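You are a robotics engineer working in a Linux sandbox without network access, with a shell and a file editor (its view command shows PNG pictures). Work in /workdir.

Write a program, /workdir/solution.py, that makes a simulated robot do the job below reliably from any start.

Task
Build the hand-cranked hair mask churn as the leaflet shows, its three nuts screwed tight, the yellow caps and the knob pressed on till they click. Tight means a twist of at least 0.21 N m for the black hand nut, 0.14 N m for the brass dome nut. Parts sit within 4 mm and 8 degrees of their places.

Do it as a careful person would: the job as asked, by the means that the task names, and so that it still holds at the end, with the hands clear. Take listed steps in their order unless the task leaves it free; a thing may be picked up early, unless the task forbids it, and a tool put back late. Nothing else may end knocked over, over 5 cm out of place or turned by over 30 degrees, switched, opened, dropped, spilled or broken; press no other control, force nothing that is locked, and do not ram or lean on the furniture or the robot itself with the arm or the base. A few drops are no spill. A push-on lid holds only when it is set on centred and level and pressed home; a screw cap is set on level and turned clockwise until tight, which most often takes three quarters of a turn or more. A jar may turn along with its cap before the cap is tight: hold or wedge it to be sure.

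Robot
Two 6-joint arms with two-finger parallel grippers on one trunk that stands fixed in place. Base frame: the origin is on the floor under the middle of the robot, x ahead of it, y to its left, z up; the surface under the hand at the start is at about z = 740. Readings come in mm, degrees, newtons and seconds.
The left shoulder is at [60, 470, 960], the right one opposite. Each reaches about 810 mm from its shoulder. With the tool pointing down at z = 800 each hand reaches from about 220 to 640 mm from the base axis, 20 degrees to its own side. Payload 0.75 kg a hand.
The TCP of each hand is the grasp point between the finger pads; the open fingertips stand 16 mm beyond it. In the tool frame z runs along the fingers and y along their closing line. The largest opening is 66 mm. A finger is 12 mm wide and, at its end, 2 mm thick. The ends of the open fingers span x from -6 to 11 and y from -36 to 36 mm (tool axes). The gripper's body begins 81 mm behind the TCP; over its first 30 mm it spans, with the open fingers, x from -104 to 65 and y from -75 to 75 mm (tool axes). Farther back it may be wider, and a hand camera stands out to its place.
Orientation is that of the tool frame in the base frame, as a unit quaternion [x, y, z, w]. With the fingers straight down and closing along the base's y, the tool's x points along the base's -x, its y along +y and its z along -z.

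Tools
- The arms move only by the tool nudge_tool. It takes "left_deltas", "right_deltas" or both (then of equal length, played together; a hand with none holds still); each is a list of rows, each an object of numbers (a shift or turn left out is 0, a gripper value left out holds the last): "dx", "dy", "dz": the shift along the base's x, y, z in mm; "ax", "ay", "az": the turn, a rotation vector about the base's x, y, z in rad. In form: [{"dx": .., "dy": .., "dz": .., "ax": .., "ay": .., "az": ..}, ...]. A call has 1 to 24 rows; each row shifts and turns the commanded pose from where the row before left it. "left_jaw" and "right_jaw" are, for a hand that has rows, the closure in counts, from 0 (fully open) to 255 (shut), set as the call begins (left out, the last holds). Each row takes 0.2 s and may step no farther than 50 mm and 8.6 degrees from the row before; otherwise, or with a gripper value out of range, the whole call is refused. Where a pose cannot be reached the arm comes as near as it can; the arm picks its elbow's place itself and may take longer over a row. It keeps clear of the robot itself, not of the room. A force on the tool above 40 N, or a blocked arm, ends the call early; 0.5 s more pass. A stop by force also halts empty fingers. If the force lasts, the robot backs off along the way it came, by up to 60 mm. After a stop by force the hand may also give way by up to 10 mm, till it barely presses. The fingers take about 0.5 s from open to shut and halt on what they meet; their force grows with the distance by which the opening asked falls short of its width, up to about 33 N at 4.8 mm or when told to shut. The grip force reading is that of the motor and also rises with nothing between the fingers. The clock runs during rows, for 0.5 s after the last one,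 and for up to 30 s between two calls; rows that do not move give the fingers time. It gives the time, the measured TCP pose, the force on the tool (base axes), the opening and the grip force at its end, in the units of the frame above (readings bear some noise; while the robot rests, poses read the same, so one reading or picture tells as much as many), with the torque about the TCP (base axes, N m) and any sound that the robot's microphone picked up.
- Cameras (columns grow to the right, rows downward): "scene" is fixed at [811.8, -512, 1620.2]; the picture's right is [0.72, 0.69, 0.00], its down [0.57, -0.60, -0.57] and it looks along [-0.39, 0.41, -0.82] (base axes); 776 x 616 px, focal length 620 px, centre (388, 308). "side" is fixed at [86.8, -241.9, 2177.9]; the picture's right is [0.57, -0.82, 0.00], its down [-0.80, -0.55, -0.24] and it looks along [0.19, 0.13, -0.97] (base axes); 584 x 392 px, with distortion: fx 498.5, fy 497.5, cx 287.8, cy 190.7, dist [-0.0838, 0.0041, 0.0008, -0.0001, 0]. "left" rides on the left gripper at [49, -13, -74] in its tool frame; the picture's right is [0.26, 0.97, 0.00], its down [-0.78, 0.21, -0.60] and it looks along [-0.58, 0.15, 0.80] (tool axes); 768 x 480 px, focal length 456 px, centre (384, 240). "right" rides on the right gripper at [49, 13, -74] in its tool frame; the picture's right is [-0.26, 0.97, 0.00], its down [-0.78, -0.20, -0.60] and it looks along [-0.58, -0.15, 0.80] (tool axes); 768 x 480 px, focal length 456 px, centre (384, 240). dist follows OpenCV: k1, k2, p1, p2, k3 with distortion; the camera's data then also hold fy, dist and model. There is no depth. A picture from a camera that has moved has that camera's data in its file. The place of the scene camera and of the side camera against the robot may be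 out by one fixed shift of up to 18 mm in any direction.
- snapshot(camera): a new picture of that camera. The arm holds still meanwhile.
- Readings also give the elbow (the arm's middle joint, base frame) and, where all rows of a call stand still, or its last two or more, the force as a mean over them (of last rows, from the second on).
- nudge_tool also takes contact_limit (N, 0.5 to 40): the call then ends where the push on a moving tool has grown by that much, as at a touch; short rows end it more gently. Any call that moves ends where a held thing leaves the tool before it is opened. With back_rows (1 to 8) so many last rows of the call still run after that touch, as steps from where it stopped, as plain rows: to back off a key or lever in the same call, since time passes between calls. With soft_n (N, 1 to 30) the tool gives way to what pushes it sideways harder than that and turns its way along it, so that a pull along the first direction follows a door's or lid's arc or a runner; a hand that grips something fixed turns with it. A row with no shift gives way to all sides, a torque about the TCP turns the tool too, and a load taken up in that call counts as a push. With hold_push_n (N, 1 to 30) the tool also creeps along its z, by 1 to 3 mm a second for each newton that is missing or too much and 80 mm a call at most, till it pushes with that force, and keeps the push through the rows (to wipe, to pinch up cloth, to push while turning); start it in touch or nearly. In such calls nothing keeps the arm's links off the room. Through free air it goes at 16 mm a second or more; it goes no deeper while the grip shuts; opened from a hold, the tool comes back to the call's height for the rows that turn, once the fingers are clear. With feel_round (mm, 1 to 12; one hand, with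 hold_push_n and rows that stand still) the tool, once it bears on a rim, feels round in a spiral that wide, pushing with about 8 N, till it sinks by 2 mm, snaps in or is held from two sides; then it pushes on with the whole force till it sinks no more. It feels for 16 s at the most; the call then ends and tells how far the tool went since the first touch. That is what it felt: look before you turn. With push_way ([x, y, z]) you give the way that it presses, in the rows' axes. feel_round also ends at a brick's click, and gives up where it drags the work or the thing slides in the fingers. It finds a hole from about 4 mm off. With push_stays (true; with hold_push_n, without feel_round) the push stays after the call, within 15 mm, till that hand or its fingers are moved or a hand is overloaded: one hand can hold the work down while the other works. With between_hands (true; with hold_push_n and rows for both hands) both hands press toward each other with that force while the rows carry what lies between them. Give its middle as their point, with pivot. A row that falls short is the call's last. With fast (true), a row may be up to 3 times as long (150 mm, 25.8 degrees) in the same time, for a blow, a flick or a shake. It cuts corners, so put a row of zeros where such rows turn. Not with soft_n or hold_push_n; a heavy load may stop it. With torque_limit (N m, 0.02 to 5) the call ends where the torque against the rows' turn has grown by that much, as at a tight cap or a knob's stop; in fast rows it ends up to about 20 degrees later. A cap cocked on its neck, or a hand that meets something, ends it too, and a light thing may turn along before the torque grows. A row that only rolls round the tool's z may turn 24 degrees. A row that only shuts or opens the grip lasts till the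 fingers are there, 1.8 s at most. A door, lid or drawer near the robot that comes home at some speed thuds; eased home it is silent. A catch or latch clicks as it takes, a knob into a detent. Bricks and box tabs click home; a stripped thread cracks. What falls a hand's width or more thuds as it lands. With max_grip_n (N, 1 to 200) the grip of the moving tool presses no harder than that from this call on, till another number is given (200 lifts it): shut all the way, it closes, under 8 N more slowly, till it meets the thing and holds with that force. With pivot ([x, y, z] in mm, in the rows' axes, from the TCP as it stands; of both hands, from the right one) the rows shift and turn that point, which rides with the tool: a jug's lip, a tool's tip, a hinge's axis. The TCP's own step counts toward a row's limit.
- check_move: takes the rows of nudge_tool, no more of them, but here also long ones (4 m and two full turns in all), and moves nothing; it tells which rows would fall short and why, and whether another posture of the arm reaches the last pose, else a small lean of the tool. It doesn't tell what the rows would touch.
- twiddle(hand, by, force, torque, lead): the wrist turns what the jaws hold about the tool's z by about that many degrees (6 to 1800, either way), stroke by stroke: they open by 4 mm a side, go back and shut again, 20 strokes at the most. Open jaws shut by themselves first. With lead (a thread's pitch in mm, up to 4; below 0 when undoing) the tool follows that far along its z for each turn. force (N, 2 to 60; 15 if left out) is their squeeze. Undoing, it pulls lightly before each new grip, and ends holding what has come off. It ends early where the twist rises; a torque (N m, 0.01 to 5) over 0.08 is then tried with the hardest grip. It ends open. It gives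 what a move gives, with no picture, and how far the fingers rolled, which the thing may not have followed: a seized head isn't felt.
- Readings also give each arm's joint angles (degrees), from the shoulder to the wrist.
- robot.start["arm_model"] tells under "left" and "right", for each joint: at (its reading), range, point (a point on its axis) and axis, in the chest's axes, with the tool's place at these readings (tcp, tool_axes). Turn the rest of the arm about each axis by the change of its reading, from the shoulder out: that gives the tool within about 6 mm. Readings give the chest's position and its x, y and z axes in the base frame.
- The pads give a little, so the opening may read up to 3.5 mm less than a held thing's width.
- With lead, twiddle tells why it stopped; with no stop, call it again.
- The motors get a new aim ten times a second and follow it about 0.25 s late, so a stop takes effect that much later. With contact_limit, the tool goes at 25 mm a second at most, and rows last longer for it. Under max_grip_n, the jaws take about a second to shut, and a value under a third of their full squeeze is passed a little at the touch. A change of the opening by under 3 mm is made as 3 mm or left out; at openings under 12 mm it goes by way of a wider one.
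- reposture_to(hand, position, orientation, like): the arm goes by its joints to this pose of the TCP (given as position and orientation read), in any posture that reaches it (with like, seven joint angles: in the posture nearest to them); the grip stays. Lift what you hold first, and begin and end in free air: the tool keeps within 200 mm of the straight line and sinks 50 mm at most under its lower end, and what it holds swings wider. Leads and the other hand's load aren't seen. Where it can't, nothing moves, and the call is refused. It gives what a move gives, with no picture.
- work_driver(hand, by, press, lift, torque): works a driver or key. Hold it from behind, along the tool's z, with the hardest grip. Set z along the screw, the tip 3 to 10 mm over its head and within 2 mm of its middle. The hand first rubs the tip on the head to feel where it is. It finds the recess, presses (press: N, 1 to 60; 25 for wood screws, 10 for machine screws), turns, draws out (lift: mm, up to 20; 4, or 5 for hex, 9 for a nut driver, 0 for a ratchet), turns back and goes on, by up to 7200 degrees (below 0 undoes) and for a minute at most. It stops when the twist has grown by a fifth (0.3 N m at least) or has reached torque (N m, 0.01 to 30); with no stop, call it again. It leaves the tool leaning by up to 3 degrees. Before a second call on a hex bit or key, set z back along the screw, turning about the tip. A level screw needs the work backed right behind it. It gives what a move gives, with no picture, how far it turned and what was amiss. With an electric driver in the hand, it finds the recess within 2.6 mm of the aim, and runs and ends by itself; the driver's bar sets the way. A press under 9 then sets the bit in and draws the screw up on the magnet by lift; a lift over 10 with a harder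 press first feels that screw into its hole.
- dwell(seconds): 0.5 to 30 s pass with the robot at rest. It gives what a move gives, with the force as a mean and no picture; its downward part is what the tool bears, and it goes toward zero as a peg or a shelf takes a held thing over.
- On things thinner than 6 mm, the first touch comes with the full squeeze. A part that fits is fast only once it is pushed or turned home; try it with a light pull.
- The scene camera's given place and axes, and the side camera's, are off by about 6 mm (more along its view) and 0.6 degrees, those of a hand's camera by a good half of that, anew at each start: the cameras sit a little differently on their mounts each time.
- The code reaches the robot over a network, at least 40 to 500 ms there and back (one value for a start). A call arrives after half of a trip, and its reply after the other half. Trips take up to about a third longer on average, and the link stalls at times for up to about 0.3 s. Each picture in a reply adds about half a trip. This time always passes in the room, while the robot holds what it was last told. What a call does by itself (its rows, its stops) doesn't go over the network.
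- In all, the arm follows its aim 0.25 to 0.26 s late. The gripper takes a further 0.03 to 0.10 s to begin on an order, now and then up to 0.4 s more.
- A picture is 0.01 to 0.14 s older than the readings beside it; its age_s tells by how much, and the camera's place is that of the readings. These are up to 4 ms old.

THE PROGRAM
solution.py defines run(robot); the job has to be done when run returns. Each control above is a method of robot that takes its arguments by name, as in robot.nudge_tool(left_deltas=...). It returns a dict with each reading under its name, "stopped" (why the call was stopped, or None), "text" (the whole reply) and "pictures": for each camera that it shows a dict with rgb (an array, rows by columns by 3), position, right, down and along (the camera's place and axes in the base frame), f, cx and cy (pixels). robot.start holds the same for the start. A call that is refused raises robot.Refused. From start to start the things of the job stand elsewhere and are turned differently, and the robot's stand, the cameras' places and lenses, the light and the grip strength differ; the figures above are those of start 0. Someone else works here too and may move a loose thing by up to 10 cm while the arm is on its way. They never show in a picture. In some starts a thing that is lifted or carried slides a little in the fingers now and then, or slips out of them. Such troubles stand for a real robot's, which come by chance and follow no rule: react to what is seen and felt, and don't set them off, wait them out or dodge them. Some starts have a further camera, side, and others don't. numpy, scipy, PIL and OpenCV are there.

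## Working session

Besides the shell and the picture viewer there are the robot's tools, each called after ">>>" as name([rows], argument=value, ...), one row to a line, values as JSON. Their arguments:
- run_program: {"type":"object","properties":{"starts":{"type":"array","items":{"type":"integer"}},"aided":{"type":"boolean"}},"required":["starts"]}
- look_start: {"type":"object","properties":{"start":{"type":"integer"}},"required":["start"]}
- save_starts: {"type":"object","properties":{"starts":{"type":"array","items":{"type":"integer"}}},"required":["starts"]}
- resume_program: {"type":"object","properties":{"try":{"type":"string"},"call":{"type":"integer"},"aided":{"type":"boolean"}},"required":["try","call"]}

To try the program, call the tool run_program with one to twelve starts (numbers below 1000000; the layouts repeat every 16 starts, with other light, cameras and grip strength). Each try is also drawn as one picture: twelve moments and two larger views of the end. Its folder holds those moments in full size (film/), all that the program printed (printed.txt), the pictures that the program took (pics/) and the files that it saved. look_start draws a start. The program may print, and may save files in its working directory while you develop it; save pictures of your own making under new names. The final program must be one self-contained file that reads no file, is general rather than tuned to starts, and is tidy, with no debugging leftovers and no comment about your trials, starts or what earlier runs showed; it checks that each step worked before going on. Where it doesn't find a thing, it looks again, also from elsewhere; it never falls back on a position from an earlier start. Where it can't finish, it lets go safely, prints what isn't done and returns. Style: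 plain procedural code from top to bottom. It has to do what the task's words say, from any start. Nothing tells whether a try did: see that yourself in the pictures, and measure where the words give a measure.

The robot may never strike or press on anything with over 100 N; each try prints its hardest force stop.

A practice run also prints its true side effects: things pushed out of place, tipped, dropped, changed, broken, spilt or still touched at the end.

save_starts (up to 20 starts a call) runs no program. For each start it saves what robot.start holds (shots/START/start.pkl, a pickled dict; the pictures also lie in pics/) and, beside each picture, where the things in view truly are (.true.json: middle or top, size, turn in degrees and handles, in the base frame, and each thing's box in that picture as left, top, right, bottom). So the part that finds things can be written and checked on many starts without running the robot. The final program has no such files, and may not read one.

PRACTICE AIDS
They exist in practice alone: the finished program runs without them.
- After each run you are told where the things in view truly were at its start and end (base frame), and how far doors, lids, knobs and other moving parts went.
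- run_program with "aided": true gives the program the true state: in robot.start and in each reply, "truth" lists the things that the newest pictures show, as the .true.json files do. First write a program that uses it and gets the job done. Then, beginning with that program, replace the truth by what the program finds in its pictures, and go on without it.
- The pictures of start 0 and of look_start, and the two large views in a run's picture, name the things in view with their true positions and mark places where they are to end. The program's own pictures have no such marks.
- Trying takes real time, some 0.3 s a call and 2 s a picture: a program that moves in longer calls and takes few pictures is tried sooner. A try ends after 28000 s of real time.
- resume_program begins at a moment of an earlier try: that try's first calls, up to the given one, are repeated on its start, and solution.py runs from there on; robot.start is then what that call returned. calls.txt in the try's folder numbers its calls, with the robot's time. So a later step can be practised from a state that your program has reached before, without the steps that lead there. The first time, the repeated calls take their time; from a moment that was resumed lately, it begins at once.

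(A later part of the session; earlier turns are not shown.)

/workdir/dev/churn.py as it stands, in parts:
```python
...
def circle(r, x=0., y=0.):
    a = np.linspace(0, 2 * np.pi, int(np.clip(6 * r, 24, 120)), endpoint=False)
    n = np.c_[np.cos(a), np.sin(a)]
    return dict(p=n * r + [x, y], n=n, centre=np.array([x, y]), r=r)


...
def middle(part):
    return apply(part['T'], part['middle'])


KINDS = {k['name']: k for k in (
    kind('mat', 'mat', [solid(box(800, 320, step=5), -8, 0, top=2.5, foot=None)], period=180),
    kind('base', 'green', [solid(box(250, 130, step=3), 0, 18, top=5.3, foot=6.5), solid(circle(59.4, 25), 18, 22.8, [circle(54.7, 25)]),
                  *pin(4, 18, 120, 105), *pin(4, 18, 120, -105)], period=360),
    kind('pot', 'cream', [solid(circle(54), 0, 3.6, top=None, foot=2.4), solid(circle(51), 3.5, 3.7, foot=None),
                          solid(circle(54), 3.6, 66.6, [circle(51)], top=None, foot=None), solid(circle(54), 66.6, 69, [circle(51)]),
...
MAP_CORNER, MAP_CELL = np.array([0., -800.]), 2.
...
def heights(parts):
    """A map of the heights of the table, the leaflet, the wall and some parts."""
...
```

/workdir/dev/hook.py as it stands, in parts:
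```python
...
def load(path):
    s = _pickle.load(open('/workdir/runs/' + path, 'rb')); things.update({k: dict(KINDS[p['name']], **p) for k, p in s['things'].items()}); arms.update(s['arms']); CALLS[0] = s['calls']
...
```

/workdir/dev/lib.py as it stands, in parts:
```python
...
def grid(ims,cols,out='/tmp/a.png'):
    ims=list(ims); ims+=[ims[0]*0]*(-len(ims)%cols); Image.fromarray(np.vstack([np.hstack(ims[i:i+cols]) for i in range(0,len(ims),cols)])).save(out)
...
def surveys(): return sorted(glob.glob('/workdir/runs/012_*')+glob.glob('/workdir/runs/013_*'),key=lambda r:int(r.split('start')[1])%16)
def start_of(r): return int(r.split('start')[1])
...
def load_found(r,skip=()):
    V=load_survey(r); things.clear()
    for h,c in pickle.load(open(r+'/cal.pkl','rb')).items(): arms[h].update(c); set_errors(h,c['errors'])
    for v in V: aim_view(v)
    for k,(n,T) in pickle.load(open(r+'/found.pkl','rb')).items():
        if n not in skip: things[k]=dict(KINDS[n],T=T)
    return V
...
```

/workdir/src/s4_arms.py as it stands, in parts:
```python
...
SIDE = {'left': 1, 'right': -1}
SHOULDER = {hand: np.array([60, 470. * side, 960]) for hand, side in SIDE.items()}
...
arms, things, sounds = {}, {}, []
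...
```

```bash
cd /workdir; cat src/s6*.py src/s3*.py
```

```text
# ---------------------------------------------------------------- finding the parts

# A colour is log(red / green), log(green / blue) and log(brightness / the picture's median), each with its spread.
COLOURS = dict(mat=((0, .23, 0), (.06, .07, .6)), green=((-.29, .33, -.3), (.1, .09, .6)), blue=((-.3, -.27, -.3), (.16, .17, .7)),
               red=((1.15, .26, -.7), (.35, .2, .8)), yellow=((.31, 1.4, -.2), (.1, .3, .6)), brass=((.35, 1.2, -.5), (.12, .35, .7)),
               brown=((.55, .6, -.6), (.13, .17, .6)), black=((.05, .15, -1.1), (.09, .15, .35)),
               white=((.09, .17, .4), (.04, .05, .3)), cream=((.11, .23, 0), (.04, .08, .6)), steel=((.07, .22, 0), (.1, .12, .8)))
CELL = 4.
GRID = np.stack(np.meshgrid(np.arange(200, 760, CELL), np.arange(-700, 640, CELL), indexing='ij'), -1)


def coloured(view, colour):
    """How well each pixel has a colour; steel has to show edges that cross as well."""
    if colour not in view:
        logs = np.log(view['image'] + 6)
        grey = logs.mean(2)
        tint = np.dstack([logs[..., :2] - logs[..., 1:] - arms[view['hand']]['cast'], grey - np.median(grey[view['free']])])
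        mean, spread = np.float32(COLOURS[colour])
        likeness = np.exp(-.5 * (((tint - mean) / spread) ** 2).sum(2))
        if colour == 'steel':
            corners = cv2.cornerMinEigenVal(cv2.GaussianBlur(grey, (0, 0), 1), 13)
            likeness = np.minimum(2.5 * cv2.GaussianBlur(likeness, (0, 0), 3), 1) * corners / (corners + 6e-4)
        view[colour] = np.float16(likeness)
    return np.float32(view[colour])


def measure_cast(hand, views):
    """Finds a camera's colour cast from the mat."""
    logs = np.log(np.vstack([view['image'][view['free']][::50] for view in views]) + 6)
    tints, cast = logs[:, :2] - logs[:, 1:] - COLOURS['mat'][0][:2], np.zeros(2)
    for width in (.1, .07, .05, .04):
        cast = np.median(tints[norm(tints - cast) < width], 0)
    arms[hand]['cast'] = np.float32(cast)


def floor(points):
    """The height of the mat or the table under some points."""
    if 'mat' not in things:
        return np.full(np.shape(points)[:-1], MAT)
    mat = things['mat']
    inside = np.abs((points[..., :2] - mat['T'][:2, 3]) @ mat['T'][:2, :2]) < mat['skin'][:, :2].max(0) - .7
    return np.where(inside.all(-1), MAT, TABLE)


def on_table(points):
    """Which points lie on the part of the table that is round the mat and in front of the leaflet."""
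    x, y = np.moveaxis(points[..., :2] - things['mat']['T'][:2, 3], -1, 0)
    return (x > -210) & (x < np.where(np.abs(y) < 290, 180, 230)) & (y > -600) & (y < 520)


def settled(part, R, xy):
    """A part with its middle over xy, turned by R and lowered onto what lies beneath."""
    T = pose(R, np.r_[xy[:2], 0] - R @ part['middle'])
    skin = apply(T, part['skin'])
    lift = (floor(skin) - skin[:, 2]).max() + {'bridge': 8, 'mat': -8}.get(part['name'], 0)
    return dict(part, T=shifted(T, UP * lift))


def attitudes(part):
    """The ways in which a part can rest on level ground."""
    found = []
    for tilt in part['rests']:
        period = 360 / part['teeth'] if 'teeth' in part else part['period'] if tilt in (0, 180) else 360
        count = int(period * DEG * min(part['size'], 150) / 5) + 1
        found += [rot_z(k * period * DEG / count) @ rot_y(tilt * DEG) @ rot_z(45 * DEG * (tilt == 90)) for k in range(count)]
    return found


def slopes(part, xy):
    """The tilts that the mat's edge may give a part near xy."""
    found = [np.eye(3)]
    if 'mat' in things and part['size'] < 60:
        mat = things['mat']
        local = (xy - mat['T'][:2, 3]) @ mat['T'][:2, :2]
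        beyond = np.abs(local) - mat['skin'][:, :2].max(0)
        axis = np.argmax(beyond)
        if abs(beyond[axis]) < part['size']:
            along = np.cross(UP, mat['T'][:3, axis] * np.sign(local[axis]))
            found += [turn(along * share * min(8 / part['size'], .6)) for share in (.6, 1.1)]
    return found


def uncovered(view, parts):
    """The pixels of a view that neither the fingers nor some parts cover."""
    free = np.uint8(view['free'])
    for part in parts:
        for s in part['solids']:
            if 'outline' in s and part['name'] != 'mat':
                rim = s['outline'].get('corners', s['outline']['p'][::3])
                points = apply(part['T'], np.vstack([np.c_[rim, np.full(len(rim), z)] for z in (s['z0'], s['z1'])]))
                if ((points - view['T'][:3, 3]) @ view['T'][:3, 2]).min() > 10:
                    hull = cv2.convexHull(np.int32(project(view, points)))
                    cv2.polylines(cv2.fillConvexPoly(free, hull, 0), [hull], True, 0, 11)
    return free


def top_view(views, colour, height, others):
    """How well the views agree on a colour at each cell of the grid, at a height above the floor."""
    points = np.dstack([GRID, floor(GRID) + height])
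    total, weights = 0, .05
    for view in views:
        uv = np.float32(project(view, points))
        weight = (300 / norm(points - view['T'][:3, 3])) ** 4 * cv2.remap(uncovered(view, others), uv, None, cv2.INTER_NEAREST)
        total = total + weight * cv2.remap(cv2.blur(coloured(view, colour), (5, 5)), uv, None, cv2.INTER_LINEAR)
        weights = weights + weight
    return np.float32(total / weights)


def stencil(part, R):
    """A filter that answers where a part's footprint stands out from its surroundings."""
    corners = (part['skin'] - part['middle']) @ R.T
    half = int(norm(corners[:, :2]).max() / CELL) + 4
    inside = np.zeros((2 * half + 1,) * 2, np.float32)
    cv2.fillConvexPoly(inside, cv2.convexHull(np.int32(np.round(corners[:, 1::-1] / CELL + half))), 1)
    around = cv2.dilate(inside, np.ones((7, 7))) - inside
    return inside / inside.sum() - .7 * around / around.sum()


def candidates(views, part, others, count, allowed):
    """The likeliest places of a kind of part, each with the attitudes that suit it."""
    height = {'mat': 0, 'base': 16, 'bridge': 16, 'big gear': 12, 'bar': 11, 'paddle': 20, 'crank': 8, 'pot': 10}.get(part['name'], part['height'] * .6)
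    evidence = top_view(views, part['colour'], height, others)
    ways = attitudes(part)
    scores = np.array([cv2.filter2D(evidence, -1, stencil(part, R), borderType=cv2.BORDER_CONSTANT) for R in ways])
    best = scores.max(0) * allowed
    found = []
    while len(found) < count and best.max() > max(.02, .2 * scores.max()):
        i, j = np.unravel_index(best.argmax(), best.shape)
        near = scores[:, max(i - 2, 0):i + 3, max(j - 2, 0):j + 3].max((1, 2))
        margin = .97 if part['size'] > 100 else .6
        found.append((GRID[i, j], [R for R, score in zip(ways, near) if score >= margin * best[i, j]]))
        best[norm(GRID - GRID[i, j]) < max(20, .7 * part['size'])] = 0
    return found


def glide(views, part, others, reach):
    """Shifts a part over the table, by up to reach, to where its outline lies best on edges; gives it with that score."""
    steps = np.arange(-reach, reach + .1, 1.5)
    shifts = np.stack(np.meshgrid(steps, steps, [0.]), -1).reshape(-1, 3)
    total, count = 0, 20
    for view in views:
        line = outline(view, part, others)
        pick = slice(None, None, len(line['uv']) // 120 + 1)
        k = np.round(np.arctan2(line['n'][pick, 1], line['n'][pick, 0]) * 8 / np.pi).astype(int) % 8
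        uv = line['uv'][pick, None] + project(view, middle(part) + shifts) - project(view, middle(part))
        uv = np.clip(uv + .5, 0, np.array(view['free'].shape[::-1]) - 1).astype(int)
        total, count = total + edge_maps(view)[k[:, None], uv[..., 1], uv[..., 0]].sum(0, float), count + len(k)
    return total.max() / count, dict(part, T=shifted(part['T'], shifts[total.argmax()]))


def best_views(views, point, count):
    def rank(view):
        return norm(point - view['T'][:3, 3]) / (.01 + in_picture(view, project(view, point + 15 * np.r_[np.eye(3), -np.eye(3)])).mean() ** 3)
    return [view for view in sorted(views, key=rank)[:count] if in_picture(view, project(view, point[None]))[0]]


def colour_share(views, part, others):
    """How much of a part's outline has the part's colour on its inside."""
    values = [0.]
    for view in views:
        line = outline(view, part, others)
        pick = line['contour'] & ~np.array([s['steel'] for s in part['solids']])[line['solid']]
        uv = (line['uv'] - 2.5 * line['n'] + .5)[pick].astype(int)
        values += list(coloured(view, part['colour'])[uv[:, 1], uv[:, 0]])
    return np.mean(values)


def refined(views, part, others, spread, reaches=(4, 3, 2, 1.5, 1.2)):
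    motion, share, _, _ = fit(views, [part], middle(part), spread, others, reaches=reaches)
    return dict(moved(part, motion), share=share)


def best_tooth(views, part, others):
    """A gear turned by whole teeth so that its square fits the views best."""
    turns = np.arange(0, part['period'], 360 / part['teeth']) * DEG
    fits = [refined(views, dict(part, T=part['T'] @ at(0, 0, 0, a)), others, [1, 1, .3, .01, .01, .03], (1.2,)) for a in turns]
    return max(fits, key=lambda guess: guess['share'])


def identify(views, part, xy, ways, others):
    """The pose near xy in which a kind of part fits the views best."""
    large = part['size'] > 100
    views = best_views(views, np.r_[xy, MAT + 10], 6 if large else 4)
    if not views:
        return dict(part, score=0)
    tilts = slopes(part, xy)
    guesses = sorted((glide(views[:3], settled(part, tilt @ R, xy), others, {'pot': 36, 'base': 15, 'bridge': 15, 'paddle': 15}.get(part['name'], 9)) for R in ways for tilt in tilts),
                     key=lambda guess: -guess[0])
    give = .12 if len(tilts) > 1 else .01
    spread = [4, 4, .3 + 10 * give, give, give, .1]
    fits = [refined(views, settled(guess, guess['T'][:3, :3], middle(guess)), others, spread) for _, guess in guesses[:4]]
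    best = max(fits, key=lambda guess: guess['share'])
    if 'teeth' in part:
        best = best_tooth(views, best, others)
    return dict(best, score=best['share'] * min(1, colour_share(views, best, others) / .3))


def find(views, part, others, count=1, within=True):
    """Up to count parts of a kind that the views show apart from the others, the best first."""
    allowed = within & on_table(GRID)
    for other in others:
        if other['name'] != 'mat':
            corners = cv2.convexHull(np.int32((apply(other['T'], other['skin'])[:, 1::-1] - GRID[0, 0, ::-1]) / CELL + .5))
            allowed = allowed & (cv2.fillConvexPoly(np.zeros(allowed.shape, np.uint8), corners, 1) == 0)
    tries = count + (4 if part['colour'] == 'steel' else 2 if part['size'] < 100 else 1)
    fits = [identify(views, part, xy, ways, others) for xy, ways in candidates(views, part, others, tries, allowed)]
    found = []
    for guess in sorted(fits, key=lambda guess: -guess['score']):
        if guess['score'] > .1 and all(norm(middle(guess) - middle(other)) > 18 for other in found):
            found.append(guess)
    return found


def find_mat(views):
    """Finds the mat, and with it a first calibration of both arms."""
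    places = candidates(views, KINDS['mat'], [], 1, True)
    if not places:
        raise Trouble('the mat is nowhere to be seen')
    xy, ways = places[0]
    mat = settled(KINDS['mat'], ways[len(ways) // 2], xy)
    masks = [cv2.morphologyEx(cv2.blur(coloured(view, 'mat'), (3, 3)), cv2.MORPH_CLOSE, np.ones((41, 41))) for view in views]
    calibrate([dict(view, image=cv2.merge([100 + 100 * mask] * 3)) for view, mask in zip(views, masks)], [mat],
              (50, 40, 30, 25, 20, 16, 12, 9, 7, 5))
    for view in views:
        aim_view(view)
    calibrate(views, [mat], (5, 4, 3))
    return mat


def find_all(views, names):
    """Enters the parts of some kinds in things, the clearest first."""
    for least in (.55, .4):
        wanted = [KINDS[name] for name in names if len(of_kind(name)) < KINDS[name]['count']]
        fits = [guess for part in wanted for guess in find(views, part, list(things.values()), part['count'] - len(of_kind(part['name'])))]
        for guess in sorted(fits, key=lambda guess: -guess['score']):
            count = len(of_kind(guess['name']))
            if guess['score'] > least and count < guess['count'] and all(norm(middle(guess) - middle(p)) > 18 or p['size'] > 100 for p in things.values()):
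                things[guess['name'] + ' 2' * count] = guess


def of_kind(name):
    return [part for part in things.values() if part['name'] == name]
# ---------------------------------------------------------------- fitting shapes to pictures

def hidden(solids, P, eye):
    """Which of the points P the solids hide from the eye (all in their frame)."""
    D = eye - P
    D[np.abs(D) < 1e-9] = 1e-9
    out = np.zeros(len(P), bool)
    for s in solids:
        if 'rod' in s:
            continue
        ta = (s['z0'] + .15 + .7 * (s['foot'] or 0) - P[:, 2]) / D[:, 2]
        tb = (s['z1'] - .15 - .7 * (s['top'] or 0) - P[:, 2]) / D[:, 2]
        ta, tb = np.maximum(np.minimum(ta, tb), 0), np.minimum(np.maximum(ta, tb), 1)
        i = np.flatnonzero((tb > ta) & ~out)
        if not len(i):
            continue
        A, B = P[i, :2] + ta[i, None] * D[i, :2], P[i, :2] + tb[i, None] * D[i, :2]
        if 'mask' in s:
            Q = A[:, None] + np.linspace(0, 1, 11)[:, None] * (B - A)[:, None]
            Q = np.clip((Q - s['low']) * s['scale'] + .5, 0, np.array(s['mask'].shape[::-1]) - 1).astype(int)
            out[i] = s['mask'][Q[..., 1], Q[..., 0]].any(1)
        else:
            A, B = A - s['outline']['centre'], B - s['outline']['centre']
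            E = B - A
            t = np.clip(-(A * E).sum(1) / ((E * E).sum(1) + 1e-9), 0, 1)
            hit = norm(A + t[:, None] * E) < s['outline']['r'] - .15 - .3 * (s['top'] or 0)
            for hole in s['holes']:
                hit &= np.maximum(norm(A), norm(B)) > hole['r'] + .15
            out[i] = hit
    return out


def line_edge(a, b, outward):
    k = int(np.clip(norm(b - a) / 1.2, 1, 36))
    return np.c_[a + (np.arange(k)[:, None] + .5) / k * (b - a), np.tile(np.r_[unit(b - a), outward, 1], (k, 1))]


def rim_edge(outline, z, up, rounding, eye, side=1):
    """Edge points round the top (up = 1) or the underside (up = -1) of an outline, or of a hole (side = -1)."""
    p, n = outline['p'], outline['n'] * side
    rise = (eye[2] - z) * up
    a = np.arctan2(((p - eye[:2]) * n).sum(1) * np.sign(rise), abs(rise))
    zero = np.zeros(len(p))
    rows = np.c_[p - n * rounding * (1 - np.cos(a))[:, None], z - up * rounding * (1 - np.sin(a)),
                 -n[:, 1], n[:, 0], zero, n * np.cos(a)[:, None], up * np.sin(a), a > 0]
    return rows[a > 0] if rounding else rows


def edges(solids, eye):
    """The edges seen from the eye, in rows: point, tangent, direction out of the material, is it a contour, solid's number."""
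    found = []
    for number, s in enumerate(solids):
        rows = []
        if 'rod' in s:
            a, b = s['rod']
            side = unit(np.cross(b - a, eye - a)) * s['r']
            rows = [line_edge(a + d, b + d, d) for d in (side, -side)]
        else:
            o = s['outline']
            for z, up, rounding in ((s['z1'], 1, s['top']), (s['z0'], -1, s['foot'])):
                if rounding is not None:
                    rows.append(rim_edge(o, z, up, rounding, eye))
                    rows += [rim_edge(hole, z, up, 0, eye, -1) for hole in s['holes']]
            low, high = s['z0'] + (s['foot'] or 0), s['z1'] - (s['top'] or 0)
            if high - low > 2.5 and 'r' in o and norm(eye[:2] - o['centre']) > o['r']:
                d = eye[:2] - o['centre']
                for a in np.arctan2(d[1], d[0]) + np.array([-1, 1]) * np.arccos(o['r'] / norm(d)):
                    n = np.array([np.cos(a), np.sin(a), 0])
                    p = np.r_[o['centre'], 0] + o['r'] * n
                    rows.append(line_edge(p + low * UP, p + high * UP, n))
            elif high - low > 2.5 and len(o.get('corners', ())) == 4 and not s['top']:
                rows += [line_edge(np.r_[c, low], np.r_[c, high], np.r_[c, 0]) for c in o['corners']]
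        rows = np.vstack(rows or [np.zeros((0, 10))])
        found.append(np.c_[rows, np.full(len(rows), number)])
    found = np.vstack(found)
    return found[~hidden(solids, found[:, :3], eye)]


def project(view, points):
    Y = (points - view['T'][:3, 3]) @ view['T'][:3, :3]
    return Y[..., :2] / np.maximum(Y[..., 2:], 1) * view['f'] + view['centre']


def ray(view, pixel):
    d = (np.asarray(pixel) - view['centre']) / view['f']
    return np.concatenate([d, np.ones_like(d[..., :1])], -1) @ view['T'][:3, :3].T


def on_level(view, pixel, z):
    d, eye = ray(view, pixel), view['T'][:3, 3]
    return eye + d * (z - eye[2]) / np.minimum(d[..., 2:], -1e-3)


def in_picture(view, uv):
    height, width = view['free'].shape
    ok = (uv[:, 0] > 4) & (uv[:, 0] < width - 5) & (uv[:, 1] > 4) & (uv[:, 1] < height - 5)
    ok[ok] = view['free'][uv[ok, 1].astype(int), uv[ok, 0].astype(int)]
    return ok


def outline(view, part, others=()):
    """The edge points of a part that show in a view, with their pixels and outward normals in the picture."""
    eye, T = view['T'][:3, 3], part['T']
    E = edges(part['solids'], apply(inverse(T), eye))
    W = apply(T, E[:, :3])
    uv = project(view, W)
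    ok = in_picture(view, uv) & ((W - eye) @ view['T'][:3, 2] > 20)
    sight = unit(W - eye)
    for other in others:
        near = ok & (norm(np.cross(sight, middle(other) - eye)) < other['size'])
        if near.any() and other['T'] is not T:
            back = inverse(other['T'])
            ok[near] = ~hidden(other['solids'], apply(back, W[near]), apply(back, eye))
    E, W, uv = E[ok], W[ok], uv[ok]
    n = unit(project(view, W + .1 * E[:, 3:6] @ T[:3, :3].T) - uv)[:, ::-1] * [1, -1]
    n[((project(view, W + .1 * E[:, 6:9] @ T[:3, :3].T) - uv) * n).sum(1) < 0] *= -1
    return dict(points=W, uv=uv, n=n, contour=E[:, 9] > 0, solid=E[:, 10].astype(int))


def profiles(image, uv, n, span):
    """The colours along each normal, from -span to span pixels."""
    Q = uv[:, None] + np.arange(-span, span + 1.)[:, None] * n[:, None]
    total = 0
    for side in (-1.5, 0, 1.5):
        R = (Q + side * (n[:, ::-1] * [1, -1])[:, None]).astype(np.float32)
        total = total + cv2.remap(image, R[..., 0], R[..., 1], cv2.INTER_LINEAR, borderMode=cv2.BORDER_REPLICATE)
    return total / 3


def seek(view, line, reach):
    """For each edge point, the offset along its normal to the likeliest edge in the picture, and that edge's strength."""
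    span = int(2 * reach) + 3
    colours = profiles(view['image'], line['uv'], line['n'], span)
    step = (colours[:, 2:] - colours[:, :-2]) / (2 * colours.mean(1, keepdims=True) + 16)
    grey = step.mean(2, keepdims=True)
    g = np.sqrt(grey[..., 0] ** 2 + 5 * ((step - grey) ** 2).sum(2))
    offsets = np.arange(2 - span, span - 1)
    middle = g[:, 1:-1]
    peak = (middle >= g[:, 2:]) & (middle > g[:, :-2])
    k = np.argmax(peak * middle ** 2 / (middle ** 2 + .06 ** 2) * np.exp(-.5 * (offsets / reach) ** 2), 1)
    i = np.arange(len(k))
    a, b, c = g[i, k], g[i, k + 1], g[i, k + 2]
    return offsets[k] + np.clip((a - c) / np.minimum(2 * (a - 2 * b + c), -1e-6), -.5, .5), peak[i, k] * b * b / (b * b + .03 ** 2)


def edge_maps(view):
    """How clearly the picture has an edge at each pixel, for eight directions of its normal."""
    if 'maps' not in view:
        mix = np.float32([[1 / 3, 1 / 3, 1 / 3], [1.6, -1.6, 0], [.9, .9, -1.8]])
        image = cv2.transform(np.log(view['image'] + 8), mix)
        gx, gy = (cv2.Sobel(image, cv2.CV_32F, dx, 1 - dx, scale=1 / 8) for dx in (1, 0))
        xx, xy, yy = (gx * gx).sum(2), (gx * gy).sum(2), (gy * gy).sum(2)
        maps = [np.maximum(np.cos(a) * (xx - yy) + 2 * np.sin(a) * xy, 0) / (xx + yy + .03 ** 2) for a in np.arange(8) * np.pi / 4]
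        view['maps'] = np.float16([cv2.GaussianBlur(np.float32(m), (0, 0), 1.2) * view['free'] for m in maps])
    return view['maps']


def sensitivity(view, line, about):
    """How far each edge point moves along its normal for a twist about a point."""
    R, n = view['T'][:3, :3], line['n']
    Y = (line['points'] - view['T'][:3, 3]) @ R
    pull = (np.c_[n, -(n * Y[:, :2]).sum(1) / Y[:, 2]] * view['f'] / Y[:, 2:]) @ R.T
    return np.c_[pull, np.cross(line['points'] - about, pull)]


def fit(views, parts, about, spread, others=(), start=np.eye(4), reaches=(4, 3, 2, 1.5, 1.2)):
    """Moves a rigid group of parts onto the edges in the views.

    spread holds the uncertainty of the parts' poses as a twist about a point. Gives the motion, the share of the edge points
    that lie on an edge, their number, and the information on the twist.
    """
    prior = np.diag(np.asarray(spread, float) ** -2) if np.ndim(spread) == 1 else spread
    motion, share, count, information = start, 0., 0, np.zeros((6, 6))
    for reach in reaches:
        group = [moved(part, motion) for part in parts]
        centre = apply(motion, about)
        rows = []
        for view in views:
            for part in group:
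                line = outline(view, part, [*group, *others])
                if len(line['uv']):
                    rows.append(np.c_[sensitivity(view, line, centre), np.transpose(seek(view, line, reach)), line['contour']])
        if not rows:
            return motion, 0., 0, information
        rows = np.vstack(rows)
        A, offset, strength, contour = rows[:, :6], rows[:, 6], rows[:, 7], rows[:, 8]
        so_far, x = untwist(motion, about), np.zeros(6)
        for _ in range(5):
            weight = strength * (1 + contour) / (1 + ((offset - A @ x) / (.5 * reach)) ** 2) ** 2 / (2 * reach ** 2)
            information = A.T @ (A * weight[:, None])
            x = np.linalg.solve(information + prior, A.T @ (weight * offset) - prior @ so_far)
        motion = twist(x, centre) @ motion
        share = np.average(strength * np.exp(-.5 * (offset - A @ x) ** 2), weights=1 + contour)
        count = len(rows)
    return motion, share, count, information
```

View /workdir/start0/pics/000_scene.png

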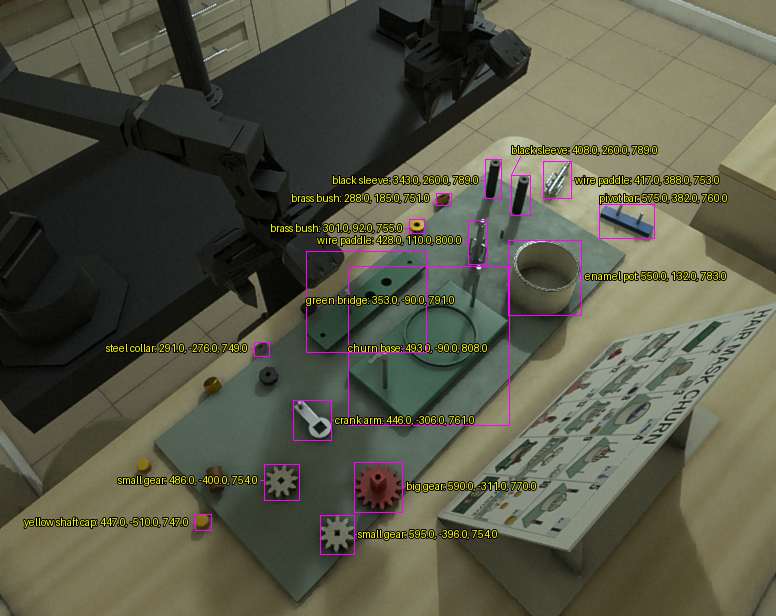

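```bash
cd /workdir/dev; export OMP_NUM_THREADS=1; cat > t_map.py <<'E'
from lib import *
ims=[]
for i in sys.argv[1:]:
    r=surveys()[int(i)]; things.clear()
    for k,(n,T) in pickle.load(open(r+'/found.pkl','rb')).items(): things[k]=dict(KINDS[n],T=T)
    H=heights(list(things.values())); im=np.uint8(np.clip((H-735)*6,0,255)); im=cv2.cvtColor(im,cv2.COLOR_GRAY2RGB)
    for h in SIDE:
        for R_,z in ((588,748+108+12+200),(588,748+160+12+200)):
            rr=np.sqrt(R_**2-(z-960)**2); c=(SHOULDER[h][:2]-MAP_CORNER)/MAP_CELL
            cv2.circle(im,(int(c[1]),int(c[0])),int(rr/2),(255,0,0) if z<1100 else (0,0,255),1)
    im=im[60:360,60:720][::-1,::-1].copy()
    for k,p in things.items():
        c=(middle(p)[:2]-MAP_CORNER)/MAP_CELL; cv2.putText(im,k[:4],(int(720-c[1]),int(360-c[0])),0,.35,(0,255,0))
    cv2.putText(im,str(start_of(r)%16),(5,20),0,.7,(255,255,0)); ims.append(im)
grid(ims,2)
E
python3 t_map.py 0 1 3 4 8 10 13 15
```

```text
(no output)
```

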